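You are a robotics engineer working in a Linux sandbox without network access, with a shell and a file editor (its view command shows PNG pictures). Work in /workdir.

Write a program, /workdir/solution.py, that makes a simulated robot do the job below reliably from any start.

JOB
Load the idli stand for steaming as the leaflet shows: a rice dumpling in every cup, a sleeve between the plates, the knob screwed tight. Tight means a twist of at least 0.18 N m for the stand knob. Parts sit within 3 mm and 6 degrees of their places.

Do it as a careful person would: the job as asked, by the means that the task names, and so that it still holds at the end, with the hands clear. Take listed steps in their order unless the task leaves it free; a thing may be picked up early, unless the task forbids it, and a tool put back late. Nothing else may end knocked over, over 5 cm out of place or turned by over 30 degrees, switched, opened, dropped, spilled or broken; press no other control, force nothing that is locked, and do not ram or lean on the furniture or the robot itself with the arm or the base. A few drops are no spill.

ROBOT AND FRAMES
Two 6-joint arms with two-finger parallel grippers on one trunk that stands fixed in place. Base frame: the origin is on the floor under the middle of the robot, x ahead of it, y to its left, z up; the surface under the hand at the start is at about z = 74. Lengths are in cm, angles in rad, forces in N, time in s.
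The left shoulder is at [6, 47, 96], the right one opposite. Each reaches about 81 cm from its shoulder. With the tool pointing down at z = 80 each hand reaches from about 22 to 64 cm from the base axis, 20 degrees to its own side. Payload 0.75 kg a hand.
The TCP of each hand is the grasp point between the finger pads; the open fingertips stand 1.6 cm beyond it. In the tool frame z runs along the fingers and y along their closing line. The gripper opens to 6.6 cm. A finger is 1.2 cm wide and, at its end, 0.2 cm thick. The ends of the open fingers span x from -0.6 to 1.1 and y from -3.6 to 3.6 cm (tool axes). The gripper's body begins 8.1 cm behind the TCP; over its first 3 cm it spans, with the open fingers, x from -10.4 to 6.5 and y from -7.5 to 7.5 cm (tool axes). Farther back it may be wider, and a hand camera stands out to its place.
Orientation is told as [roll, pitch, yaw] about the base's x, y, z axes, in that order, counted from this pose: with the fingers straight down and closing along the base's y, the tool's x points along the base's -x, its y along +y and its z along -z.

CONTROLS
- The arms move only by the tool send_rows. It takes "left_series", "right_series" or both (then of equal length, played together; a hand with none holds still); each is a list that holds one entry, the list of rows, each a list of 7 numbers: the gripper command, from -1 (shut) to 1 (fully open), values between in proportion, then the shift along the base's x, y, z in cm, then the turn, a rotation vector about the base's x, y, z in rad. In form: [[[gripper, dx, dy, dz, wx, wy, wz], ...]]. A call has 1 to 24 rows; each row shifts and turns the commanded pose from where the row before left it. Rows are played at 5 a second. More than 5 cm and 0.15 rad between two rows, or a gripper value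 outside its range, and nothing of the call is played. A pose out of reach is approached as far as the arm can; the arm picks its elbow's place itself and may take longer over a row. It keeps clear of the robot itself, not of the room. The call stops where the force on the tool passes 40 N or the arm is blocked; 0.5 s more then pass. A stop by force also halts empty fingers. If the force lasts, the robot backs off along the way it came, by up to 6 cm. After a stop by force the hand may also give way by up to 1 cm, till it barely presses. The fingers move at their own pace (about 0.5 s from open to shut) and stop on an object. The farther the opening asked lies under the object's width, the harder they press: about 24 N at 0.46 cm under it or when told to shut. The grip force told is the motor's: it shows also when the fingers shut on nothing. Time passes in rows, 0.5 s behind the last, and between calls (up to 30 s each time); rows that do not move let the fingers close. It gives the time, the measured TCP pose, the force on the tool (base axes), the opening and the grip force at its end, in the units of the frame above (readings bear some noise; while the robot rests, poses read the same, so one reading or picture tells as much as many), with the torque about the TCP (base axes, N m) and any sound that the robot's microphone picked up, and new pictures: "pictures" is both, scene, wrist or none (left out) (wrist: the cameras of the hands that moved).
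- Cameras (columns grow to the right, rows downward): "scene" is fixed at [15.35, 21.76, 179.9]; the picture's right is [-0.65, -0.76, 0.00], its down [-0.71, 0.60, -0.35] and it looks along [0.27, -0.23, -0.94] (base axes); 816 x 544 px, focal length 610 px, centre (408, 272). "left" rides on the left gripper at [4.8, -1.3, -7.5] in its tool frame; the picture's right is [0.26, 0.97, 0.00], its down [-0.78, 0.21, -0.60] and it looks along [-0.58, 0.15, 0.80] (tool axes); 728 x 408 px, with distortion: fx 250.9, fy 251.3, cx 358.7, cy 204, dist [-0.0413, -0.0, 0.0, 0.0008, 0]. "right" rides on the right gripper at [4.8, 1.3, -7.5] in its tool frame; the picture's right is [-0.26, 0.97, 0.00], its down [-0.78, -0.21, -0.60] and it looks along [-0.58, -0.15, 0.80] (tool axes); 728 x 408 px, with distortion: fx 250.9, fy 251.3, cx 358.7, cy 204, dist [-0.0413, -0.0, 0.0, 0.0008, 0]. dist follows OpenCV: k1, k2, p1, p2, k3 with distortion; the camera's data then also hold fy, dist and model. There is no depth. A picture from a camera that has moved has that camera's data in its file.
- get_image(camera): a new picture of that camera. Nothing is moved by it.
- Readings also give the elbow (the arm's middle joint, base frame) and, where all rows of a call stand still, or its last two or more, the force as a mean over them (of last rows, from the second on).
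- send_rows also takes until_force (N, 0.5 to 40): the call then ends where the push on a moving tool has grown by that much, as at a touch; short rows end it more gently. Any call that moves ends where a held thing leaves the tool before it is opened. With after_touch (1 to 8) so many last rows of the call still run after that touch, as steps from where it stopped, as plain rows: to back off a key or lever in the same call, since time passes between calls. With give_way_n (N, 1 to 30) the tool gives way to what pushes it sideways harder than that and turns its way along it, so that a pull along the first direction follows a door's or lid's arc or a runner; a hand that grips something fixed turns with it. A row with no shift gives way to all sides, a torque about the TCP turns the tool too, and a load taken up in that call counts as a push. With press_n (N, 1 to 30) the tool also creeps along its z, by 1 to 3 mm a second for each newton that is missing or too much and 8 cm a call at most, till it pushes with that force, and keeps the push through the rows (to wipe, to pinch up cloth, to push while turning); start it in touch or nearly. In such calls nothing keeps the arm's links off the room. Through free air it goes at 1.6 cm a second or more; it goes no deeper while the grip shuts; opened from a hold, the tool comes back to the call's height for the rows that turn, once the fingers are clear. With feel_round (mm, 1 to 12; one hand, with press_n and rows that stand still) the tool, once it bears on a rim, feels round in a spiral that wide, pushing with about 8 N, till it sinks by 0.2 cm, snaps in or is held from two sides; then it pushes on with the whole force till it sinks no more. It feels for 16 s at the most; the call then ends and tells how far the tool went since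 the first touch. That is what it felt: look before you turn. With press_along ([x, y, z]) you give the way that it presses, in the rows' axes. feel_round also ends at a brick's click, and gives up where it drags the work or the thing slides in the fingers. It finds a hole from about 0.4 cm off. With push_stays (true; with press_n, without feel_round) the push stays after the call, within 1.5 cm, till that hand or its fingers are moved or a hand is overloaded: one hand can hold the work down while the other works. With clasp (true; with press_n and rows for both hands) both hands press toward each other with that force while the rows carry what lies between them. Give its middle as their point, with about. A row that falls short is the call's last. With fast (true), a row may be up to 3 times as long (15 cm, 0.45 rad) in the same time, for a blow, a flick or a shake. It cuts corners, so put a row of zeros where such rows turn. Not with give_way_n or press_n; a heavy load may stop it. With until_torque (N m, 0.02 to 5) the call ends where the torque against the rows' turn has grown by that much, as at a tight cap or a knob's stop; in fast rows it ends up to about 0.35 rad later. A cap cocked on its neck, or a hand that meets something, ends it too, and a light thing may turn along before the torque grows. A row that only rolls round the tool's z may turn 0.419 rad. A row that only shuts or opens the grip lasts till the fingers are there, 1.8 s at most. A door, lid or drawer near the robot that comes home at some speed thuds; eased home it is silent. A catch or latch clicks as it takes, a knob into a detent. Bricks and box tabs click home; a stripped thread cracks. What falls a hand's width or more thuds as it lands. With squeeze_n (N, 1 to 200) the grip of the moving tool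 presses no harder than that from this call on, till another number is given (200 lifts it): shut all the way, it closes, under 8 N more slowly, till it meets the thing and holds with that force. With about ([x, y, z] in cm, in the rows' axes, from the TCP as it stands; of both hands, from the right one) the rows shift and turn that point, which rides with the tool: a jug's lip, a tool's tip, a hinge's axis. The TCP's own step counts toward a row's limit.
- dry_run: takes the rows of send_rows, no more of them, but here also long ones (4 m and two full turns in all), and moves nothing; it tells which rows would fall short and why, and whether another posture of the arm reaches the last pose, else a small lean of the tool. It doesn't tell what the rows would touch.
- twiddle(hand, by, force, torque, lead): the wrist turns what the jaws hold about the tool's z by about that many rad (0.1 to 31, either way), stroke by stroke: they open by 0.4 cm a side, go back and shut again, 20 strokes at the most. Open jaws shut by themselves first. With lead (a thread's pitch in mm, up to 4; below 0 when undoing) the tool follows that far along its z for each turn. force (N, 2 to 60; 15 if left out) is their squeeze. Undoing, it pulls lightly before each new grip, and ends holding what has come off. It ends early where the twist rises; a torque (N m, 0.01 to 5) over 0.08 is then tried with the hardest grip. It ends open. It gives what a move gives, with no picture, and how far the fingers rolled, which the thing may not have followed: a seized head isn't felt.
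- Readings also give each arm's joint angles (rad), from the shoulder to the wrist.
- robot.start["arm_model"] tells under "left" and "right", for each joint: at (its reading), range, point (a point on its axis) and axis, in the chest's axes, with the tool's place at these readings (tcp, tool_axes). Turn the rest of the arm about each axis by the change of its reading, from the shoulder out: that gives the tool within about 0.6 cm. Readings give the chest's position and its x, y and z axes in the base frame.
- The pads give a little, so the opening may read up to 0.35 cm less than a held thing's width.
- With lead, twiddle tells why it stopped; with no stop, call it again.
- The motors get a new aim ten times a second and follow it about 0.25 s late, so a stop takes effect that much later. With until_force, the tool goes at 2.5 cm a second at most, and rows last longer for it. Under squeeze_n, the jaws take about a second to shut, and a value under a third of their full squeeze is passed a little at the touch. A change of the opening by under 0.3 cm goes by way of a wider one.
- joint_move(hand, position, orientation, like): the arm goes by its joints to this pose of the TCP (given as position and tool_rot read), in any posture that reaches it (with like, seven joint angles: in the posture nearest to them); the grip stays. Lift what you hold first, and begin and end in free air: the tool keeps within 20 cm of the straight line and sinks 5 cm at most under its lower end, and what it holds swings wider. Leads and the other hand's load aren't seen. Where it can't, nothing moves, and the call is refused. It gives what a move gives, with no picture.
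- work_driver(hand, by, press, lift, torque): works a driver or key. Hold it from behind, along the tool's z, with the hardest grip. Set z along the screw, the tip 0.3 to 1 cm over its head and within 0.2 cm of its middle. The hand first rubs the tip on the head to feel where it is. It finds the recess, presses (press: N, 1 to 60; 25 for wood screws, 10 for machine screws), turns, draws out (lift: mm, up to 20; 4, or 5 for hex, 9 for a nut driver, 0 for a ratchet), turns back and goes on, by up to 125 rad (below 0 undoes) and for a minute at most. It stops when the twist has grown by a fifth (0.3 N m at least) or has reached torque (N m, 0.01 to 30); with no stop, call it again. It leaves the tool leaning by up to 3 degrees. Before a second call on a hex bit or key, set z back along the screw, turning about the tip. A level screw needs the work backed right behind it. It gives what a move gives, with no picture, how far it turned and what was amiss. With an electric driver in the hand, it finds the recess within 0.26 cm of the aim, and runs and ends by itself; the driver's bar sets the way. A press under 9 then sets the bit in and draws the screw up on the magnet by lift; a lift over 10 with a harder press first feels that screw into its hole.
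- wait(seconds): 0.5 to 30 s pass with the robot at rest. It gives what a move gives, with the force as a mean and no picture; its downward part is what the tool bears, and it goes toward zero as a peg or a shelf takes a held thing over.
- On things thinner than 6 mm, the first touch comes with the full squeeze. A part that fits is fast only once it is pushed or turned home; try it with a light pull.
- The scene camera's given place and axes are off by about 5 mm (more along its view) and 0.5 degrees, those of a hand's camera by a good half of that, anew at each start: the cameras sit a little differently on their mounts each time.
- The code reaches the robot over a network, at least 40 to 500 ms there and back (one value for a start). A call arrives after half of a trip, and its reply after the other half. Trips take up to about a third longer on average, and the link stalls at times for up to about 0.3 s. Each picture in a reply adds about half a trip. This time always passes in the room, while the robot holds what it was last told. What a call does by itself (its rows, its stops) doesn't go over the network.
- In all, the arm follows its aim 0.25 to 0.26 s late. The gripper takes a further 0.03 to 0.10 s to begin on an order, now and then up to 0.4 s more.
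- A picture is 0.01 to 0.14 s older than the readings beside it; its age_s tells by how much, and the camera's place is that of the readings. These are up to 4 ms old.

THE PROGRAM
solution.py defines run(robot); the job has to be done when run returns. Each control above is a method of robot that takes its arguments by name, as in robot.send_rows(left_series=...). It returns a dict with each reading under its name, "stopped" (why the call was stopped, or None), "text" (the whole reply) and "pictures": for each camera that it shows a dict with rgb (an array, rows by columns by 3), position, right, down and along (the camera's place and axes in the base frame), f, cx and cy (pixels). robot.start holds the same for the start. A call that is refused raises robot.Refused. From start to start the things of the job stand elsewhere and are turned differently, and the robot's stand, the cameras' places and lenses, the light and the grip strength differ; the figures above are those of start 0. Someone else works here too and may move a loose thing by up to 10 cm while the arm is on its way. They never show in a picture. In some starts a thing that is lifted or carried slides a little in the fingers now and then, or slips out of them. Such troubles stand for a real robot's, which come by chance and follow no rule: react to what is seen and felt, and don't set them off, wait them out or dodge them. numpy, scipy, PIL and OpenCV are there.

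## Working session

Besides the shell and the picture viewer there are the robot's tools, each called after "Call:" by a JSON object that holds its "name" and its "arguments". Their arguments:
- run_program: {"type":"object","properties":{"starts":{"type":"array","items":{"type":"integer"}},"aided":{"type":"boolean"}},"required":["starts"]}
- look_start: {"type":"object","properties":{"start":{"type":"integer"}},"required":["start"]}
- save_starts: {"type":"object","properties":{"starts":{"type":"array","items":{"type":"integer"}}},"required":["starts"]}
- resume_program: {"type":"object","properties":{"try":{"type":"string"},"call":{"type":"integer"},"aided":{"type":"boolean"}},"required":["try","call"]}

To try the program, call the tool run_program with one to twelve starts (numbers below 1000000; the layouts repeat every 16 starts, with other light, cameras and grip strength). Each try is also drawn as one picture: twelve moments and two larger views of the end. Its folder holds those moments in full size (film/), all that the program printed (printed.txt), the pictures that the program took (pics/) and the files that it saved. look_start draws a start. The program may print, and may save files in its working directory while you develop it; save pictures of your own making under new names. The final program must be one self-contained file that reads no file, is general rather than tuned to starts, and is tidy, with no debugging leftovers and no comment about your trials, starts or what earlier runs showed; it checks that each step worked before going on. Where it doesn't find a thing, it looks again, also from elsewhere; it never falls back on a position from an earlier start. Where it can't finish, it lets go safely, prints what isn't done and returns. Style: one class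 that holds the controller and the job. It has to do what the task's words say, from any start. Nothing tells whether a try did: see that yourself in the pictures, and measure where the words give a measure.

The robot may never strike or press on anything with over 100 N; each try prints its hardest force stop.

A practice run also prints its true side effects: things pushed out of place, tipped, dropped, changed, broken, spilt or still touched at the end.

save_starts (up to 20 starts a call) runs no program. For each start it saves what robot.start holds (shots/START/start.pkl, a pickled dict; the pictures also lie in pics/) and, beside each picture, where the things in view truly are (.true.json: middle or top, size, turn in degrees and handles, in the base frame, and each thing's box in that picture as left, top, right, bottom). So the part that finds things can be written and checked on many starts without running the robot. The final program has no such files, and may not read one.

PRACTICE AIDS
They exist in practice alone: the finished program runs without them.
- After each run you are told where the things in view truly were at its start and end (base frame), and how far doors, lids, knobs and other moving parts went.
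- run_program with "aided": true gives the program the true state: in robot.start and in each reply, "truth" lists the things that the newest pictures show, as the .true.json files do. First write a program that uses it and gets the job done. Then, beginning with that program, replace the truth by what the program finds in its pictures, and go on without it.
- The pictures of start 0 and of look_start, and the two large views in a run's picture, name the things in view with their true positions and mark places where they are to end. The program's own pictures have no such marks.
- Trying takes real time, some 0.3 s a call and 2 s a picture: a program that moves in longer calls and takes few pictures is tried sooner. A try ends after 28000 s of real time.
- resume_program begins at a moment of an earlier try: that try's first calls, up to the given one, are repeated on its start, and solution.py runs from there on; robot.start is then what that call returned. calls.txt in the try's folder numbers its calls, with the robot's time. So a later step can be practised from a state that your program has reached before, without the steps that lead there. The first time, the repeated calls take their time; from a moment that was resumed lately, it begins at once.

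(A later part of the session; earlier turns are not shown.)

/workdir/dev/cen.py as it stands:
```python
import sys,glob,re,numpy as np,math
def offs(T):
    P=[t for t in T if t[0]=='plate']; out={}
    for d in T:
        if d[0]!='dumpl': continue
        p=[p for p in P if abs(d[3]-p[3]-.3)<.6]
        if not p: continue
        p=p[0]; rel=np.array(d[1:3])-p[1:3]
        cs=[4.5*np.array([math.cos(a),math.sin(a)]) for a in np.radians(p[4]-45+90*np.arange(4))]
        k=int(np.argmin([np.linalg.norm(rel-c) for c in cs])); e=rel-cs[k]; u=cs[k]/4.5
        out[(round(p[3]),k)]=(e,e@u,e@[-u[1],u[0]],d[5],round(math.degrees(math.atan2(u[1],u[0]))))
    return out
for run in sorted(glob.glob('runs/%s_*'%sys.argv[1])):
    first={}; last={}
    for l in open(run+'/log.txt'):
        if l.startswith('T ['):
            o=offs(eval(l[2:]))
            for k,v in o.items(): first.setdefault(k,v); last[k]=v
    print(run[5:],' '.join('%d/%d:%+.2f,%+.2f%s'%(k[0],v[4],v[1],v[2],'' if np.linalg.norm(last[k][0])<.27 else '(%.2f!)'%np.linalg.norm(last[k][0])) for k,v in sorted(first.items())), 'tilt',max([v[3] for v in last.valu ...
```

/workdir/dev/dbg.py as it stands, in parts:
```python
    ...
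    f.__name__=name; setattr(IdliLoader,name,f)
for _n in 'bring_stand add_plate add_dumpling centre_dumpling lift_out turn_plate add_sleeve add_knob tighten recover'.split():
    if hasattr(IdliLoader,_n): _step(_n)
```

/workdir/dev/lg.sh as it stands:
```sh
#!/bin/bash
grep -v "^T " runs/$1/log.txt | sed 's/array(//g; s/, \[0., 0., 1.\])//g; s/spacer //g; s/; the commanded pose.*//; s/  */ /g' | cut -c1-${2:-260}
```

Call:
{"name": "run_program", "arguments": {"starts": [57,63,48,45,39,64,65,66,67,68,69,70], "aided": true}}

```text
start 57: the program ran to its end; ended at 1300 s after 758 calls; force stops 0; side effects: none; picture: runs/029_start57/film.png
truly, at the start (base frame, cm): idli stand middle [53.2, 7.1, 82.2], turned -76.0 degrees; idli plate middle [48.5, 42.5, 76.5], turned 90.0 degrees; rice dumpling middle [44.2, -9.1, 76.6], turned 88.0 degrees; rice dumpling middle [44.2, -15.5, 76.6], turned 138.0 degrees; rice dumpling middle [43.7, -21.9, 76.6], turned -172.0 degrees; rice dumpling middle [43.7, -28.3, 76.6], turned -122.0 degrees; spacer sleeve middle [65.2, -11.4, 75.8], turned 88.0 degrees; idli plate middle [48.5, 25.5, 76.5], turned 107.0 degrees; rice dumpling middle [50.7, -9.7, 76.6], turned 108.0 degrees; rice dumpling middle [50.7, -16.1, 76.6], turned 158.0 degrees; rice dumpling middle [50.2, -22.5, 76.6], turned -152.0 degrees; rice dumpling middle [50.2, -28.9, 76.6], turned -102.0 degrees; spacer sleeve middle [64.9, -18.4, 75.8], turned 88.0 degrees; idli plate middle [62.7, 34.0, 76.5], turned 124.0 degrees; rice dumpling middle [57.2, -10.2, 76.6], turned 128.0 degrees; rice dumpling middle [57.2, -16.6, 76.6], turned 178.0 degrees
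truly, at the end (base frame, cm): idli stand middle [30.6, -3.1, 82.2], turned -87.0 degrees; idli plate middle [30.6, -3.1, 77.4], turned 62.0 degrees; rice dumpling middle [29.3, 1.1, 87.7], turned 72.0 degrees; rice dumpling middle [34.9, -1.7, 87.6], turned 146.0 degrees; rice dumpling middle [26.2, -4.4, 87.7], turned 149.0 degrees; rice dumpling middle [31.8, -7.4, 87.6], turned -157.0 degrees; idli plate middle [30.5, -3.1, 82.4], turned 107.0 degrees; rice dumpling middle [28.3, -7.2, 82.7], turned -64.0 degrees; idli plate middle [30.6, -3.1, 87.4], turned 61.0 degrees; rice dumpling middle [26.3, -4.3, 77.7], turned -107.0 degrees; rice dumpling middle [31.7, -7.4, 77.7], turned -46.0 degrees; stand knob middle [30.6, -3.1, 90.6], turned -89.0 degrees; dumpling board middle [54.4, -19.4, 74.4], turned -92.0 degrees; plate board middle [55.5, 34.0, 74.4], turned -90.0 degrees
#758 Done: the stand is loaded and its knob is tight.

start 63: the program ran to its end; ended at 1227 s after 762 calls; force stops 0; side effects: none; picture: runs/029_start63/film.png
truly, at the start (base frame, cm): idli stand middle [55.5, 6.8, 82.2], turned -84.0 degrees; idli plate middle [48.5, 42.5, 76.5], turned 90.0 degrees; rice dumpling middle [43.8, -11.6, 76.6], turned 93.0 degrees; rice dumpling middle [44.5, -18.0, 76.6], turned 143.0 degrees; rice dumpling middle [44.6, -24.4, 76.6], turned -167.0 degrees; rice dumpling middle [45.3, -30.8, 76.6], turned -117.0 degrees; spacer sleeve middle [65.0, -11.8, 75.8], turned 93.0 degrees; idli plate middle [48.5, 25.5, 76.5], turned 107.0 degrees; rice dumpling middle [50.3, -11.6, 76.6], turned 113.0 degrees; rice dumpling middle [51.0, -17.9, 76.6], turned 163.0 degrees; rice dumpling middle [51.1, -24.3, 76.6],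 turned -147.0 degrees; rice dumpling middle [51.8, -30.7, 76.6], turned -97.0 degrees; spacer sleeve middle [65.4, -18.8, 75.8], turned 93.0 degrees; idli plate middle [62.7, 34.0, 76.5], turned 124.0 degrees; rice dumpling middle [57.7, -9.8, 76.6], turned -36.0 degrees; rice dumpling middle [57.5, -17.8, 76.6], turned -177.0 degrees
truly, at the end (base frame, cm): idli stand middle [30.9, -3.0, 82.2], turned -99.0 degrees; idli plate middle [30.8, -3.0, 77.4], turned 59.0 degrees; rice dumpling middle [31.9, -7.3, 87.7], turned 88.0 degrees; rice dumpling middle [26.3, -4.2, 87.7], turned 161.0 degrees; rice dumpling middle [35.3, -1.9, 87.7], turned 144.0 degrees; rice dumpling middle [29.8, 1.4, 87.7], turned -122.0 degrees; idli plate middle [30.8, -3.1, 82.4], turned 104.0 degrees; rice dumpling middle [28.5, -6.8, 82.7], turned 136.0 degrees; rice dumpling middle [34.5, -5.3, 82.7], turned -122.0 degrees; idli plate middle [30.8, -3.0, 87.4], turned 59.0 degrees; rice dumpling middle [26.5, -3.9, 77.7], turned -60.0 degrees; rice dumpling middle [31.8, -7.2, 77.7], turned -151.0 degrees; stand knob middle [30.9, -3.0, 90.6], turned 94.0 degrees; dumpling board middle [55.0, -20.9, 74.4], turned -87.0 degrees; plate board middle [55.5, 34.0, 74.4], turned -90.0 degrees
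#97 Trouble: the right arm was stopped.
#762 Done: the stand is loaded and its knob is tight.

start 48: the program ran to its end; ended at 1660 s after 825 calls; force stops 0; side effects: none; picture: runs/029_start48/film.png
truly, at the start (base frame, cm): idli stand middle [52.9, 3.6, 82.2], turned 20.0 degrees; idli plate middle [48.5, 42.5, 76.5], turned 90.0 degrees; rice dumpling middle [42.7, -15.4, 76.6], turned 96.0 degrees; rice dumpling middle [43.6, -21.7, 76.6], turned 146.0 degrees; rice dumpling middle [44.0, -28.1, 76.6], turned -164.0 degrees; rice dumpling middle [44.9, -34.5, 76.6], turned -114.0 degrees; spacer sleeve middle [63.8, -14.6, 75.8], turned 96.0 degrees; idli plate middle [48.5, 25.5, 76.5], turned 107.0 degrees; rice dumpling middle [49.1, -15.0, 76.6], turned 116.0 degrees; rice dumpling middle [50.1, -21.4, 76.6], turned 166.0 degrees; rice dumpling middle [50.5, -27.8, 76.6], turned -144.0 degrees; rice dumpling middle [51.4, -34.1, 76.6], turned -94.0 degrees; spacer sleeve middle [64.0, -20.4, 75.8], turned 64.0 degrees; idli plate middle [62.7, 34.0, 76.5], turned 124.0 degrees; rice dumpling middle [55.6, -14.7, 76.6], turned 136.0 degrees; rice dumpling middle [56.6, -21.0, 76.6], turned -174.0 degrees
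truly, at the end (base frame, cm): idli stand middle [31.3, -2.0, 82.2], turned 10.0 degrees; idli plate middle [31.3, -2.0, 77.4], turned 60.0 degrees; rice dumpling middle [32.6, -6.4, 87.7], turned 121.0 degrees; rice dumpling middle [30.2, 2.3, 87.7], turned 125.0 degrees; rice dumpling middle [27.0, -3.2, 87.7], turned -165.0 degrees; rice dumpling middle [35.7, -0.9, 87.7], turned -160.0 degrees; idli plate middle [31.3, -1.9, 82.4], turned 105.0 degrees; rice dumpling middle [29.1, -5.8, 82.7], turned 139.0 degrees; rice dumpling middle [35.3, -4.1, 82.7], turned -62.0 degrees; idli plate middle [31.3, -2.0, 87.4], turned 60.0 degrees; rice dumpling middle [32.5, -6.2, 77.7], turned 161.0 degrees; rice dumpling middle [27.0, -3.1, 77.7], turned -137.0 degrees; stand knob middle [31.3, -2.0, 90.6], turned 123.0 degrees; dumpling board middle [54.2, -24.2, 74.4], turned -84.0 degrees; plate board middle [55.5, 34.0, 74.4], turned -90.0 degrees
#422 Trouble: the dumpling is not where it was.
#455 Trouble: the right arm was stopped.
#530 Trouble: the right arm was stopped.
#554 Trouble: the right arm was stopped.
#825 Done: the stand is loaded and its knob is tight.

start 45: the program ran to its end; ended at 1266 s after 769 calls; force stops 0; side effects: none; picture: runs/029_start45/film.png
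truly, at the start (base frame, cm): idli stand middle [55.8, 5.5, 82.2], turned -87.0 degrees; idli plate middle [47.9, 40.7, 76.5], turned 92.0 degrees; rice dumpling middle [44.5, -12.1, 76.6], turned 89.0 degrees; rice dumpling middle [44.6, -18.5, 76.6], turned 139.0 degrees; rice dumpling middle [44.2, -24.9, 76.6], turned -171.0 degrees; rice dumpling middle [44.3, -31.3, 76.6], turned -121.0 degrees; spacer sleeve middle [67.1, -12.4, 75.8], turned 157.0 degrees; idli plate middle [48.6, 23.7, 76.5], turned 109.0 degrees; rice dumpling middle [51.0, -12.5, 76.6], turned 109.0 degrees; rice dumpling middle [51.1, -18.9, 76.6], turned 159.0 degrees; rice dumpling middle [50.6, -25.3, 76.6], turned -151.0 degrees; rice dumpling middle [50.8, -31.7, 76.6], turned -101.0 degrees; spacer sleeve middle [65.2, -19.5, 75.8], turned -81.0 degrees; idli plate middle [62.4, 32.8, 76.5], turned 126.0 degrees; rice dumpling middle [57.4, -13.0, 76.6], turned 129.0 degrees; rice dumpling middle [57.6, -19.4, 76.6], turned 179.0 degrees
truly, at the end (base frame, cm): idli stand middle [31.6, -2.6, 82.2], turned -94.0 degrees; idli plate middle [31.6, -2.6, 77.4], turned 44.0 degrees; rice dumpling middle [36.0, -2.8, 87.7], turned 52.0 degrees; rice dumpling middle [31.7, 2.0, 87.7], turned 162.0 degrees; rice dumpling middle [31.5, -7.0, 87.7], turned -76.0 degrees; rice dumpling middle [27.1, -2.5, 87.7], turned -30.0 degrees; idli plate middle [31.5, -2.6, 82.4], turned 88.0 degrees; rice dumpling middle [28.4, -5.5, 82.7], turned -121.0 degrees; rice dumpling middle [34.6, -5.8, 82.7], turned 30.0 degrees; idli plate middle [31.6, -2.6, 87.4], turned 44.0 degrees; rice dumpling middle [31.5, -7.0, 77.7], turned -112.0 degrees; rice dumpling middle [27.2, -2.4, 77.7], turned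 -38.0 degrees; stand knob middle [31.6, -2.6, 90.6], turned 77.0 degrees; dumpling board middle [54.8, -22.2, 74.4], turned -91.0 degrees; plate board middle [55.2, 32.5, 74.4], turned -88.0 degrees
#62 Trouble: the stand is not where it was.
#316 Trouble: the right arm was stopped.
#430 Trouble: the left arm was stopped.
#769 Done: the stand is loaded and its knob is tight.

start 39: the program ran to its end; ended at 1326 s after 803 calls; force stops 0; side effects: none; picture: runs/029_start39/film.png
truly, at the start (base frame, cm): idli stand middle [60.0, 5.9, 82.2], turned -106.0 degrees; idli plate middle [48.5, 42.5, 76.5], turned 90.0 degrees; rice dumpling middle [43.5, -10.3, 76.6], turned 94.0 degrees; rice dumpling middle [44.2, -16.7, 76.6], turned 144.0 degrees; rice dumpling middle [44.3, -23.1, 76.6], turned -166.0 degrees; rice dumpling middle [45.1, -29.4, 76.6], turned -116.0 degrees; spacer sleeve middle [64.6, -10.3, 75.8], turned 94.0 degrees; idli plate middle [48.5, 25.5, 76.5], turned 107.0 degrees; rice dumpling middle [50.0, -10.2, 76.6], turned 114.0 degrees; rice dumpling middle [50.7, -16.5, 76.6], turned 164.0 degrees; rice dumpling middle [50.9, -22.9, 76.6], turned -146.0 degrees; rice dumpling middle [51.6, -29.3, 76.6], turned -96.0 degrees; spacer sleeve middle [63.4, -17.7, 75.8], turned -82.0 degrees; idli plate middle [62.7, 34.0, 76.5], turned 124.0 degrees; rice dumpling middle [56.5, -10.0, 76.6], turned 134.0 degrees; rice dumpling middle [57.2, -16.4, 76.6], turned -176.0 degrees
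truly, at the end (base frame, cm): idli stand middle [31.2, -2.7, 82.2], turned -135.0 degrees; idli plate middle [31.3, -2.7, 77.4], turned 56.0 degrees; rice dumpling middle [35.6, -1.9, 87.6], turned 40.0 degrees; rice dumpling middle [30.4, 1.7, 87.7], turned 178.0 degrees; rice dumpling middle [28.6, -6.4, 82.7], turned 162.0 degrees; rice dumpling middle [34.9, -5.2, 82.7], turned 39.0 degrees; idli plate middle [31.2, -2.7, 82.4], turned 101.0 degrees; rice dumpling middle [32.0, -7.1, 77.7], turned -123.0 degrees; rice dumpling middle [26.9, -3.5, 77.7], turned -58.0 degrees; idli plate middle [31.2, -2.7, 87.4], turned 55.0 degrees; rice dumpling middle [26.9, -3.5, 87.7], turned 96.0 degrees; rice dumpling middle [32.0, -7.2, 87.7], turned 58.0 degrees; stand knob middle [31.2, -2.7, 90.6], turned 97.0 degrees; dumpling board middle [54.7, -19.5, 74.4], turned -86.0 degrees; plate board middle [55.5, 34.0, 74.4], turned -90.0 degrees
#94 Trouble: the right arm was stopped.
#174 Trouble: the right arm was stopped.
#416 Trouble: the sleeve is not where it was.
#803 Done: the stand is loaded and its knob is tight.

start 64: the program ran to its end; ended at 1140 s after 630 calls; force stops 0; side effects: none; picture: runs/029_start64/film.png
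truly, at the start (base frame, cm): idli stand middle [52.9, 3.6, 82.2], turned 20.0 degrees; idli plate middle [48.5, 42.5, 76.5], turned 90.0 degrees; rice dumpling middle [42.7, -15.4, 76.6], turned 96.0 degrees; rice dumpling middle [43.6, -21.7, 76.6], turned 146.0 degrees; rice dumpling middle [44.0, -28.1, 76.6], turned -164.0 degrees; rice dumpling middle [44.9, -34.5, 76.6], turned -114.0 degrees; spacer sleeve middle [63.8, -14.6, 75.8], turned 96.0 degrees; idli plate middle [48.5, 25.5, 76.5], turned 107.0 degrees; rice dumpling middle [49.1, -15.0, 76.6], turned 116.0 degrees; rice dumpling middle [50.1, -21.4, 76.6], turned 166.0 degrees; rice dumpling middle [50.5, -27.8, 76.6], turned -144.0 degrees; rice dumpling middle [51.4, -34.1, 76.6], turned -94.0 degrees; spacer sleeve middle [64.0, -20.4, 75.8], turned 64.0 degrees; idli plate middle [62.7, 34.0, 76.5], turned 124.0 degrees; rice dumpling middle [55.6, -14.7, 76.6], turned 136.0 degrees; rice dumpling middle [56.6, -21.0, 76.6], turned -174.0 degrees
truly, at the end (base frame, cm): idli stand middle [31.1, -2.4, 82.2], turned 13.0 degrees; idli plate middle [31.1, -2.5, 77.4], turned 63.0 degrees; rice dumpling middle [26.9, -3.7, 87.7], turned 111.0 degrees; rice dumpling middle [32.5, -6.6, 87.6], turned 120.0 degrees; rice dumpling middle [29.6, 1.8, 87.7], turned 170.0 degrees; rice dumpling middle [35.4, -0.9, 87.7], turned -157.0 degrees; idli plate middle [31.1, -2.4, 82.4], turned 109.0 degrees; rice dumpling middle [29.1, -6.4, 82.7], turned 141.0 degrees; rice dumpling middle [27.1, -0.3, 82.7], turned 153.0 degrees; rice dumpling middle [35.1, -4.5, 82.7], turned -59.0 degrees; idli plate middle [31.1, -2.3, 87.4], turned 64.0 degrees; rice dumpling middle [32.6, -6.7, 77.7], turned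 162.0 degrees; rice dumpling middle [26.9, -3.8, 77.7], turned -134.0 degrees; stand knob middle [31.1, -2.4, 90.6], turned 27.0 degrees; dumpling board middle [54.2, -24.2, 74.4], turned -84.0 degrees; plate board middle [55.5, 34.0, 74.4], turned -90.0 degrees
#414 Trouble: the knob is not where it was.
#630 Done: the stand is loaded and its knob is tight.

start 65: the program ran to its end; ended at 1272 s after 770 calls; force stops 0; side effects: none; picture: runs/029_start65/film.png
truly, at the start (base frame, cm): idli stand middle [54.2, 16.6, 82.2], turned -86.0 degrees; idli plate middle [48.5, 52.5, 76.5], turned 90.0 degrees; rice dumpling middle [44.0, -0.4, 76.6], turned 88.0 degrees; rice dumpling middle [44.0, -6.8, 76.6], turned 138.0 degrees; rice dumpling middle [43.4, -13.2, 76.6], turned -172.0 degrees; rice dumpling middle [43.5, -19.6, 76.6], turned -122.0 degrees; spacer sleeve middle [63.1, -3.8, 75.8], turned -91.0 degrees; idli plate middle [48.5, 35.5, 76.5], turned 107.0 degrees; rice dumpling middle [50.4, -1.0, 76.6], turned 108.0 degrees; rice dumpling middle [50.5, -7.4, 76.6], turned 158.0 degrees; rice dumpling middle [49.9, -13.8, 76.6], turned -152.0 degrees; rice dumpling middle [51.3, -21.8, 76.6], turned 31.0 degrees; spacer sleeve middle [64.7, -9.7, 75.8], turned 88.0 degrees; idli plate middle [62.7, 44.0, 76.5], turned 124.0 degrees; rice dumpling middle [56.9, -1.6, 76.6], turned 128.0 degrees; rice dumpling middle [57.0, -8.0, 76.6], turned 178.0 degrees
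truly, at the end (base frame, cm): idli stand middle [30.9, -3.4, 82.2], turned -117.0 degrees; idli plate middle [30.8, -3.4, 77.4], turned 44.0 degrees; rice dumpling middle [31.1, 1.1, 87.7], turned 24.0 degrees; rice dumpling middle [35.2, -3.6, 87.7], turned 58.0 degrees; rice dumpling middle [26.4, -3.2, 87.7], turned 180.0 degrees; rice dumpling middle [30.7, -7.7, 87.7], turned -156.0 degrees; idli plate middle [30.9, -3.5, 82.4], turned 88.0 degrees; rice dumpling middle [34.1, -6.9, 82.7], turned -149.0 degrees; rice dumpling middle [27.7, -6.6, 82.7], turned -139.0 degrees; idli plate middle [30.9, -3.4, 87.4], turned 43.0 degrees; rice dumpling middle [30.8, -7.9, 77.7], turned -128.0 degrees; rice dumpling middle [26.4, -3.2, 77.7], turned -121.0 degrees; stand knob middle [30.9, -3.4, 90.6], turned -83.0 degrees; dumpling board middle [54.1, -10.8, 74.4], turned -92.0 degrees
#770 Done: the stand is loaded and its knob is tight.

start 66: the program ran to its end; ended at 1282 s after 707 calls; force stops 0; side effects: none; picture: runs/029_start66/film.png
truly, at the start (base frame, cm): idli stand middle [54.6, 6.6, 82.2], turned -108.0 degrees; idli plate middle [48.5, 42.5, 76.5], turned 90.0 degrees; rice dumpling middle [43.4, -9.5, 76.6], turned 86.0 degrees; rice dumpling middle [43.3, -16.0, 76.6], turned 136.0 degrees; rice dumpling middle [42.6, -22.3, 76.6], turned -174.0 degrees; rice dumpling middle [42.5, -28.7, 76.6], turned -124.0 degrees; spacer sleeve middle [64.4, -12.3, 75.8], turned 86.0 degrees; idli plate middle [48.5, 25.5, 76.5], turned 107.0 degrees; rice dumpling middle [49.9, -10.3, 76.6], turned 106.0 degrees; rice dumpling middle [49.8, -16.7, 76.6], turned 156.0 degrees; rice dumpling middle [49.1, -23.0, 76.6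], turned -154.0 degrees; rice dumpling middle [49.0, -29.4, 76.6], turned -104.0 degrees; spacer sleeve middle [63.9, -17.8, 75.8], turned 12.0 degrees; idli plate middle [62.7, 34.0, 76.5], turned 124.0 degrees; rice dumpling middle [56.4, -11.0, 76.6], turned 126.0 degrees; rice dumpling middle [56.3, -17.4, 76.6], turned 176.0 degrees
truly, at the end (base frame, cm): idli stand middle [31.1, -2.4, 82.2], turned -120.0 degrees; idli plate middle [31.1, -2.4, 77.4], turned 60.0 degrees; rice dumpling middle [29.7, 1.9, 87.7], turned 71.0 degrees; rice dumpling middle [35.4, -1.1, 87.6], turned 144.0 degrees; rice dumpling middle [32.1, -6.7, 87.7], turned -81.0 degrees; rice dumpling middle [26.7, -3.6, 87.7], turned -21.0 degrees; idli plate middle [31.0, -2.4, 82.4], turned 105.0 degrees; rice dumpling middle [32.3, -6.7, 77.7], turned 123.0 degrees; rice dumpling middle [28.7, -6.3, 82.7], turned -66.0 degrees; idli plate middle [31.0, -2.4, 87.4], turned 60.0 degrees; rice dumpling middle [26.7, -3.6, 77.7], turned -95.0 degrees; stand knob middle [31.1, -2.4, 90.6], turned 93.0 degrees; dumpling board middle [53.4, -20.1, 74.4], turned -94.0 degrees; plate board middle [55.5, 34.0, 74.4], turned -90.0 degrees
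#707 Done: the stand is loaded and its knob is tight.

start 67: the program ran to its end; ended at 1109 s after 698 calls; force stops 0; side effects: none; picture: runs/029_start67/film.png
truly, at the start (base frame, cm): idli stand middle [54.5, 15.3, 82.2], turned -64.0 degrees; idli plate middle [48.5, 52.5, 76.5], turned 90.0 degrees; rice dumpling middle [44.5, -3.4, 76.6], turned 91.0 degrees; rice dumpling middle [44.9, -9.8, 76.6], turned 141.0 degrees; rice dumpling middle [44.7, -16.2, 76.6], turned -169.0 degrees; rice dumpling middle [45.1, -22.6, 76.6], turned -119.0 degrees; spacer sleeve middle [65.6, -4.4, 75.8], turned 91.0 degrees; idli plate middle [48.5, 35.5, 76.5], turned 107.0 degrees; rice dumpling middle [51.0, -3.5, 76.6], turned 111.0 degrees; rice dumpling middle [51.4, -9.9, 76.6], turned 161.0 degrees; rice dumpling middle [51.2, -16.3, 76.6], turned -149.0 degrees; rice dumpling middle [51.6, -22.7, 76.6], turned -99.0 degrees; spacer sleeve middle [65.7, -11.4, 75.8], turned 91.0 degrees; idli plate middle [62.7, 44.0, 76.5], turned 124.0 degrees; rice dumpling middle [57.5, -3.7, 76.6], turned 131.0 degrees; rice dumpling middle [57.9, -10.1, 76.6], turned -179.0 degrees
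truly, at the end (base frame, cm): idli stand middle [30.5, -2.1, 82.2], turned -80.0 degrees; idli plate middle [30.4, -2.1, 77.4], turned 61.0 degrees; rice dumpling middle [26.1, -3.1, 87.7], turned 38.0 degrees; rice dumpling middle [29.2, 2.2, 87.7], turned 142.0 degrees; rice dumpling middle [31.7, -6.4, 87.7], turned -140.0 degrees; rice dumpling middle [34.8, -1.0, 87.7], turned -104.0 degrees; idli plate middle [30.6, -2.1, 82.4], turned 106.0 degrees; rice dumpling middle [28.4, -6.0, 82.7], turned 125.0 degrees; rice dumpling middle [34.4, -4.3, 82.7], turned -132.0 degrees; idli plate middle [30.4, -2.1, 87.4], turned 61.0 degrees; rice dumpling middle [26.2, -3.3, 77.7], turned 171.0 degrees; rice dumpling middle [31.7, -6.4, 77.7], turned -102.0 degrees; stand knob middle [30.5, -2.1, 90.6], turned -12.0 degrees; dumpling board middle [55.2, -13.1, 74.4], turned -89.0 degrees
#698 Done: the stand is loaded and its knob is tight.

start 68: the program ran to its end; ended at 1050 s after 616 calls; force stops 0; side effects: none; picture: runs/029_start68/film.png
truly, at the start (base frame, cm): idli stand middle [53.1, 6.3, 82.2], turned -90.0 degrees; idli plate middle [48.5, 42.5, 76.5], turned 90.0 degrees; rice dumpling middle [43.5, -9.5, 76.6], turned 91.0 degrees; rice dumpling middle [43.9, -15.9, 76.6], turned 141.0 degrees; rice dumpling middle [43.7, -22.3, 76.6], turned -169.0 degrees; rice dumpling middle [44.2, -28.7, 76.6], turned -119.0 degrees; spacer sleeve middle [63.9, -8.7, 75.8], turned 133.0 degrees; idli plate middle [48.5, 25.5, 76.5], turned 107.0 degrees; rice dumpling middle [50.0, -9.7, 76.6], turned 111.0 degrees; rice dumpling middle [50.4, -16.1, 76.6], turned 161.0 degrees; rice dumpling middle [50.2, -22.5, 76.6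], turned -149.0 degrees; rice dumpling middle [50.7, -28.9, 76.6], turned -99.0 degrees; spacer sleeve middle [64.8, -17.6, 75.8], turned 91.0 degrees; idli plate middle [62.7, 34.0, 76.5], turned 124.0 degrees; rice dumpling middle [56.5, -9.9, 76.6], turned 131.0 degrees; rice dumpling middle [56.9, -16.3, 76.6], turned -179.0 degrees
truly, at the end (base frame, cm): idli stand middle [30.6, -2.6, 82.2], turned -103.0 degrees; idli plate middle [30.6, -2.7, 77.4], turned 61.0 degrees; rice dumpling middle [31.7, -7.0, 87.6], turned 68.0 degrees; rice dumpling middle [29.3, 1.7, 87.7], turned 177.0 degrees; rice dumpling middle [26.1, -3.9, 87.7], turned -147.0 degrees; rice dumpling middle [34.9, -1.4, 87.7], turned -37.0 degrees; idli plate middle [30.6, -2.7, 82.4], turned 106.0 degrees; rice dumpling middle [28.5, -6.7, 82.7], turned 133.0 degrees; rice dumpling middle [34.5, -4.8, 82.7], turned -127.0 degrees; idli plate middle [30.6, -2.7, 87.4], turned 61.0 degrees; rice dumpling middle [31.8, -7.0, 77.7], turned 152.0 degrees; rice dumpling middle [26.4, -3.7, 77.7], turned -89.0 degrees; stand knob middle [30.6, -2.6, 90.6], turned 118.0 degrees; dumpling board middle [54.3, -19.2, 74.4], turned -89.0 degrees; plate board middle [55.5, 34.0, 74.4], turned -90.0 degrees
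#616 Done: the stand is loaded and its knob is tight.

start 69: the program ran to its end; ended at 1318 s after 720 calls; force stops 0; side effects: none; picture: runs/029_start69/film.png
truly, at the start (base frame, cm): idli stand middle [55.1, 14.2, 82.2], turned -66.0 degrees; idli plate middle [48.5, 52.5, 76.5], turned 90.0 degrees; rice dumpling middle [43.3, -1.4, 76.6], turned 89.0 degrees; rice dumpling middle [43.5, -7.8, 76.6], turned 139.0 degrees; rice dumpling middle [43.1, -14.2, 76.6], turned -171.0 degrees; rice dumpling middle [43.2, -20.6, 76.6], turned -121.0 degrees; spacer sleeve middle [64.3, -3.2, 75.8], turned 89.0 degrees; idli plate middle [48.5, 35.5, 76.5], turned 107.0 degrees; rice dumpling middle [49.8, -1.8, 76.6], turned 109.0 degrees; rice dumpling middle [50.0, -8.2, 76.6], turned 159.0 degrees; rice dumpling middle [49.6, -14.6, 76.6], turned -151.0 degrees; rice dumpling middle [49.7, -21.0, 76.6], turned -101.0 degrees; spacer sleeve middle [64.2, -10.2, 75.8], turned 89.0 degrees; idli plate middle [62.7, 44.0, 76.5], turned 124.0 degrees; rice dumpling middle [56.3, -2.3, 76.6], turned 129.0 degrees; rice dumpling middle [56.5, -8.7, 76.6], turned 179.0 degrees
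truly, at the end (base frame, cm): idli stand middle [30.8, -2.8, 82.2], turned -85.0 degrees; idli plate middle [30.8, -2.8, 77.4], turned 58.0 degrees; rice dumpling middle [35.2, -1.9, 87.6], turned -32.0 degrees; rice dumpling middle [29.9, 1.5, 87.7], turned 106.0 degrees; rice dumpling middle [31.9, -7.2, 87.6], turned -117.0 degrees; rice dumpling middle [26.4, -3.8, 87.7], turned -102.0 degrees; idli plate middle [30.7, -2.8, 82.4], turned 103.0 degrees; rice dumpling middle [28.2, -6.7, 82.7], turned -127.0 degrees; rice dumpling middle [34.5, -5.3, 82.7], turned -27.0 degrees; idli plate middle [30.8, -2.9, 87.4], turned 58.0 degrees; rice dumpling middle [31.9, -7.0, 77.7], turned -140.0 degrees; rice dumpling middle [26.4, -3.8, 77.7], turned -103.0 degrees; stand knob middle [30.8, -2.8, 90.6], turned 175.0 degrees; dumpling board middle [53.7, -11.5, 74.4], turned -91.0 degrees
#376 Trouble: the plate is not where it was.
#720 Done: the stand is loaded and its knob is tight.

start 70: the program ran to its end; ended at 1574 s after 748 calls; force stops 0; side effects: none; picture: runs/029_start70/film.png
truly, at the start (base frame, cm): idli stand middle [52.5, 11.4, 82.2], turned -85.0 degrees; idli plate middle [48.5, 47.5, 76.5], turned 90.0 degrees; rice dumpling middle [42.7, -4.7, 76.6], turned -173.0 degrees; rice dumpling middle [44.0, -11.1, 76.6], turned 139.0 degrees; rice dumpling middle [43.5, -17.5, 76.6], turned -171.0 degrees; rice dumpling middle [43.7, -23.9, 76.6], turned -121.0 degrees; spacer sleeve middle [64.9, -6.5, 75.8], turned 89.0 degrees; idli plate middle [48.5, 30.5, 76.5], turned 107.0 degrees; rice dumpling middle [50.3, -5.2, 76.6], turned 109.0 degrees; rice dumpling middle [50.5, -11.6, 76.6], turned 159.0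 degrees; rice dumpling middle [50.0, -18.0, 76.6], turned -151.0 degrees; rice dumpling middle [50.2, -24.4, 76.6], turned -101.0 degrees; spacer sleeve middle [64.7, -13.5, 75.8], turned 89.0 degrees; idli plate middle [62.7, 39.0, 76.5], turned 124.0 degrees; rice dumpling middle [56.8, -5.6, 76.6], turned 129.0 degrees; rice dumpling middle [57.0, -12.0, 76.6], turned 179.0 degrees
truly, at the end (base frame, cm): idli stand middle [30.8, -2.0, 82.2], turned -93.0 degrees; idli plate middle [30.8, -2.1, 77.4], turned 61.0 degrees; rice dumpling middle [26.4, -3.2, 87.6], turned 117.0 degrees; rice dumpling middle [35.2, -0.8, 87.7], turned 113.0 degrees; rice dumpling middle [32.1, -6.3, 87.7], turned -143.0 degrees; rice dumpling middle [29.6, 2.4, 87.7], turned -9.0 degrees; idli plate middle [30.7, -2.0, 82.4], turned 106.0 degrees; rice dumpling middle [34.7, -4.1, 82.7], turned 172.0 degrees; rice dumpling middle [28.5, -5.8, 82.7], turned -124.0 degrees; idli plate middle [30.7, -2.0, 87.4], turned 61.0 degrees; rice dumpling middle [26.6, -3.3, 77.7], turned -97.0 degrees; rice dumpling middle [31.9, -6.5, 77.7], turned -48.0 degrees; stand knob middle [30.8, -2.0, 90.6], turned -149.0 degrees; dumpling board middle [54.2, -14.8, 74.4], turned -91.0 degrees
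#499 Trouble: the knob was not gripped well.
#513 Trouble: a knob is not seen in its place.
#748 Done: the stand is loaded and its knob is tight.
```

```bash
cd /workdir; python3 dev/cen.py 029 | cut -c1-330; for s in 57 63 48 45 39 64 65 66 67 68 69 70; do echo $s $(grep -E "^(==|Trouble)" runs/029_start$s/log.txt | awk '/^==/{printf "%s ", $4} /^Trouble/{printf "!! "}' | sed 's/add_//g; s/dumpling/d/g; s/centre_d/C/g'); done
```

```text
029_start39 77/16:-0.10,+0.09 77/102:+0.09,-0.06 77/-164:-0.06,-0.13 77/-74:-0.16,-0.10 82/57:-0.04,-0.08 82/147:+0.02,-0.17 82/-123:-0.04,-0.08 82/-33:-0.09,+0.00 87/11:-0.09,+0.16 87/101:+0.11,+0.12 87/-169:-0.03,-0.05 87/-79:+0.07,-0.07 tilt 0
029_start45 77/5:-0.18,+0.02 77/106:-0.04,-0.03 77/-175:-0.09,-0.08 82/49:-0.03,+0.04 82/139:+0.10,-0.11 82/-131:-0.11,-0.02 82/-41:-0.10,+0.12 87/5:+0.01,-0.09 87/95:+0.12,-0.00 87/-175:-0.08,+0.01 87/-85:-0.08,+0.01 tilt 0
029_start48 77/16:-0.04,-0.03 77/106:+0.16,-0.09 77/-164:-0.31,-0.26 77/-74:+0.12,+0.13 82/61:+0.07,+0.02 82/151:+0.07,+0.02 82/-119:-0.02,-0.03 82/-29:+0.02,+0.10 87/16:+0.06,-0.06 87/106:-0.04,-0.03 87/-164:-0.04,-0.03 87/-74:+0.02,+0.16 tilt 0
029_start57 77/16:-0.04,-0.03 77/106:-0.04,-0.03 82/61:-0.16,+0.01 82/151:-0.02,-0.03 82/-119:+0.07,+0.02 82/-29:-0.08,+0.28 87/16:+0.18,+0.01 87/106:-0.04,-0.03 87/-164:-0.04,-0.03 87/-74:-0.04,-0.03 tilt 0
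029_start63 77/-164:-0.26,-0.07 77/-74:-0.32,+0.05 82/58:+0.03,+0.12 82/148:+0.05,-0.11 82/-122:-0.09,-0.07 82/-32:-0.14,+0.01 87/13:+0.13,+0.06 87/103:+0.21,-0.06 87/-167:+0.11,-0.04 87/-77:-0.18,+0.03 tilt 0
029_start64 77/-164:-0.16,-0.10 77/-74:+0.02,+0.16 82/62:+0.11,-0.15 82/152:-0.02,-0.11 82/-118:+0.06,-0.06 82/-28:+0.06,-0.06 87/17:-0.01,-0.01 87/107:-0.01,-0.01 87/-163:-0.04,-0.11 87/-73:-0.01,-0.01 tilt 0
029_start65 77/9:+0.09,+0.18 77/-171:-0.16,-0.08 77/-81:+0.07,+0.09 82/54:-0.06,+0.01 82/144:-0.06,+0.01 82/-126:+0.02,+0.07 82/-36:+0.08,-0.01 87/9:+0.04,-0.11 87/99:+0.04,-0.11 87/-171:+0.18,+0.17 87/-81:+0.07,+0.09 tilt 0
029_start66 77/16:-0.01,+0.06 77/106:-0.13,-0.00 77/-74:-0.04,-0.03 82/150:-0.23,-0.19 82/-120:+0.11,+0.01 82/-30:-0.11,-0.01 87/16:+0.18,+0.01 87/106:-0.01,+0.06 87/-164:-0.04,-0.03 87/-74:-0.04,-0.03 tilt 0
029_start67 77/106:-0.04,-0.03 77/-164:-0.13,-0.00 82/61:+0.03,-0.12 82/155:-0.07,+0.19 82/-115:+0.02,+0.23 82/-29:+0.03,-0.12 87/17:+0.03,-0.23 87/107:-0.04,-0.11 87/-163:-0.07,-0.21 87/-73:+0.09,-0.04 tilt 0
029_start68 77/106:-0.16,-0.10 77/-74:-0.04,-0.03 82/61:-0.02,-0.03 82/151:+0.07,+0.02 82/-119:+0.02,+0.10 82/-29:-0.02,-0.03 87/16:-0.01,+0.06 87/106:+0.06,-0.06 87/-164:+0.09,+0.04 87/-74:-0.06,-0.13 tilt 0
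029_start69 77/106:-0.06,-0.13 77/-167:-0.06,+0.10 77/-74:-0.08,+0.19 82/58:+0.16,+0.08 82/148:+0.05,-0.11 82/-122:+0.10,-0.19 82/-32:-0.01,-0.02 87/13:+0.25,+0.13 87/103:-0.01,-0.11 87/-167:-0.09,+0.01 87/-77:-0.04,+0.20 tilt 0
029_start70 77/16:+0.12,+0.13 77/106:+0.13,-0.18 82/61:+0.07,+0.02 82/151:-0.01,-0.26 82/-119:-0.06,-0.17 82/-29:-0.07,+0.05 87/17:+0.09,-0.04 87/107:+0.06,-0.14 87/-163:-0.22,-0.37 87/-73:+0.02,+0.08 tilt 0
57 bring_stand plate d d d d C C sleeve plate d d d d sleeve plate d d d d C C knob tighten end
63 bring_stand plate d !! recover d d d d d C C C C sleeve plate d d d d sleeve plate d d d d C knob tighten end
48 bring_stand plate d d d d C C sleeve plate d d d d sleeve plate d d !! recover d d !! recover d d d d !! recover d !! recover d d knob tighten end
45 bring_stand !! recover bring_stand plate d d d d sleeve plate d d d !! recover d d d sleeve plate !! recover plate d d d d knob tighten end
39 bring_stand plate d !! recover d d d d !! recover d d d C C sleeve plate d d d d sleeve !! recover sleeve plate d d d d d d knob tighten end
64 bring_stand plate d d d d sleeve plate d d d d sleeve plate d d d d knob !! recover knob tighten end
65 bring_stand plate d d d d C C sleeve plate d d d d sleeve plate d d d d C knob tighten C C end
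66 bring_stand plate d d d d C sleeve plate d d d d d C C turn_plate sleeve plate d d d d knob tighten end
67 bring_stand plate d d d d sleeve plate d d d d C turn_plate C sleeve plate d d d d knob tighten end
68 bring_stand plate d d d d sleeve plate d d d d sleeve plate d d d d knob tighten end
69 bring_stand plate d d d d C C sleeve plate d d d d sleeve plate !! recover plate d d d d C knob tighten end
70 bring_stand plate d d d d sleeve plate d d d d C sleeve plate d d d d C tighten !! recover !! recover knob tighten end
```

```bash
cd /workdir && for s in 57 63 48 45 39 64 65 66 67 68 69 70; do echo "-- $s"; grep -E "^   (pose|SLIP|set aside)" runs/029_start$s/log.txt | sed 's/array(//g; s/  */ /g' | cut -c1-220;  grep -E "SHIFT" runs/029_start$s/log.txt | grep -E "tighten|roll|grip" | wc -l; done
```

```text
-- 57
 set aside #558 knob [ 30. -22. 74.] []
4
-- 63
 SLIP 174.0 [21.37, 24.2, 101.55] [62.43, -29.82, 84.78]
 pose #117 4 [ 58.4 -29.77 76.64] ([ 58.37, -29.65, 75.04]), [0., 0., 1.]), np.True_) []
 set aside #570 knob [ 30. -22. 74.] []
5
-- 48
 pose #446 6 [ 50.24 -34.44 76.68] ([ 50.1 , -34.44, 75.06]), [0., 0., 1.]), np.True_) [(50.6, -34.4, 76.6, -171.0, 0)]
 SLIP 962.5 [21.36, 24.71, 101.59] [50.81, -33.88, 96.31]
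 pose #480 6 [ 50.07 -32.3 76.62] ([ 50.01, -33.5 , 75.7 ]), [-0.12, 0.7 , 0.71]), np.False_) [(50.3, -32.4, 76.7, -172.0, 47)]
 set aside #495 dumpling [ 30. -22. 74.] [(30.4, -22.0, 75.7, -79.0, 0)]
 pose #579 6 [ 29.77 -22.74 76.78] ([ 29.97, -21.94, 74.03]), [0., 0., 1.]), np.True_) [(30.4, -22.0, 75.7, -79.0, 0)]
 set aside #620 knob [ 30. -22. 74.] [(30.7, -21.9, 75.6, 53.0, 0)]
3
-- 45
 SLIP 552.1 [21.79, 25.07, 101.62] [49.1, -28.98, 87.67]
 pose #341 6 [ 50.04 -31.96 76.79] ([ 50.1 , -31.95, 75.02]), [0., 0., 1.]), np.True_) [(50.9, -31.6, 76.6, -101.0, 0)]
 SLIP 754.1 [59.71, 30.1, 97.76] [21.5, -24.27, 101.11]
 set aside #567 knob [ 30. -22. 74.] [(30.7, -21.5, 75.6, 14.0, 0)]
23
-- 39
 SLIP 169.7 [21.25, 24.85, 101.42] [58.34, -26.25, 92.38]
 pose #114 4 [ 56.98 -27.2 76.73] ([ 57.37, -28.08, 75.65]), [-0.35, 0.61, 0.71]), np.False_) []
 set aside #130 dumpling [ 30. -22. 74.] []
 SLIP 305.4 [21.27, 24.83, 101.45] [56.65, -9.75, 81.34]
 pose #189 2 [ 55.69 -10.29 76.68] None [(56.1, -10.3, 76.6, 135.0, 0)]
 set aside #205 dumpling [ 30. -34. 74.] [(30.4, -34.1, 75.7, 8.0, 0)]
 pose #534 6 [ 30. -34. 75.8] ([ 29.99, -34.11, 74.11]), [0., 0., 1.]), np.True_) [(30.4, -34.1, 75.7, 8.0, 0)]
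 pose #561 5 [ 29.99 -21.77 76.71] ([ 30.1 , -22.12, 74.12]), [0., 0., 1.]), np.True_) [(30.5, -22.1, 75.7, -42.0, 0)]
 set aside #607 knob [ 30. -22. 74.] [(30.6, -21.6, 75.6, 32.0, 0)]
5
-- 64
8
-- 65
 set aside #529 knob [ 30. -22. 74.] [(30.5, -22.1, 75.6, -143.0, 0)]
25
-- 66
 pose #251 4 [ 55.29 -29.96 76.8 ] ([ 55.31, -29.98, 74.98]), [0., 0., 1.]), np.True_) []
 set aside #518 knob [ 30. -22. 74.] []
4
-- 67
 set aside #502 knob [ 30. -22. 74.] []
1
-- 68
 set aside #421 knob [ 30. -22. 74.] []
7
-- 69
 set aside #520 knob [ 30. -22. 74.] [(30.2, -21.5, 75.6, 107.0, 0)]
7
-- 70
 set aside #541 knob [ 30. -22. 74.] [(30.1, -21.7, 75.6, 142.0, 0)]
2
```

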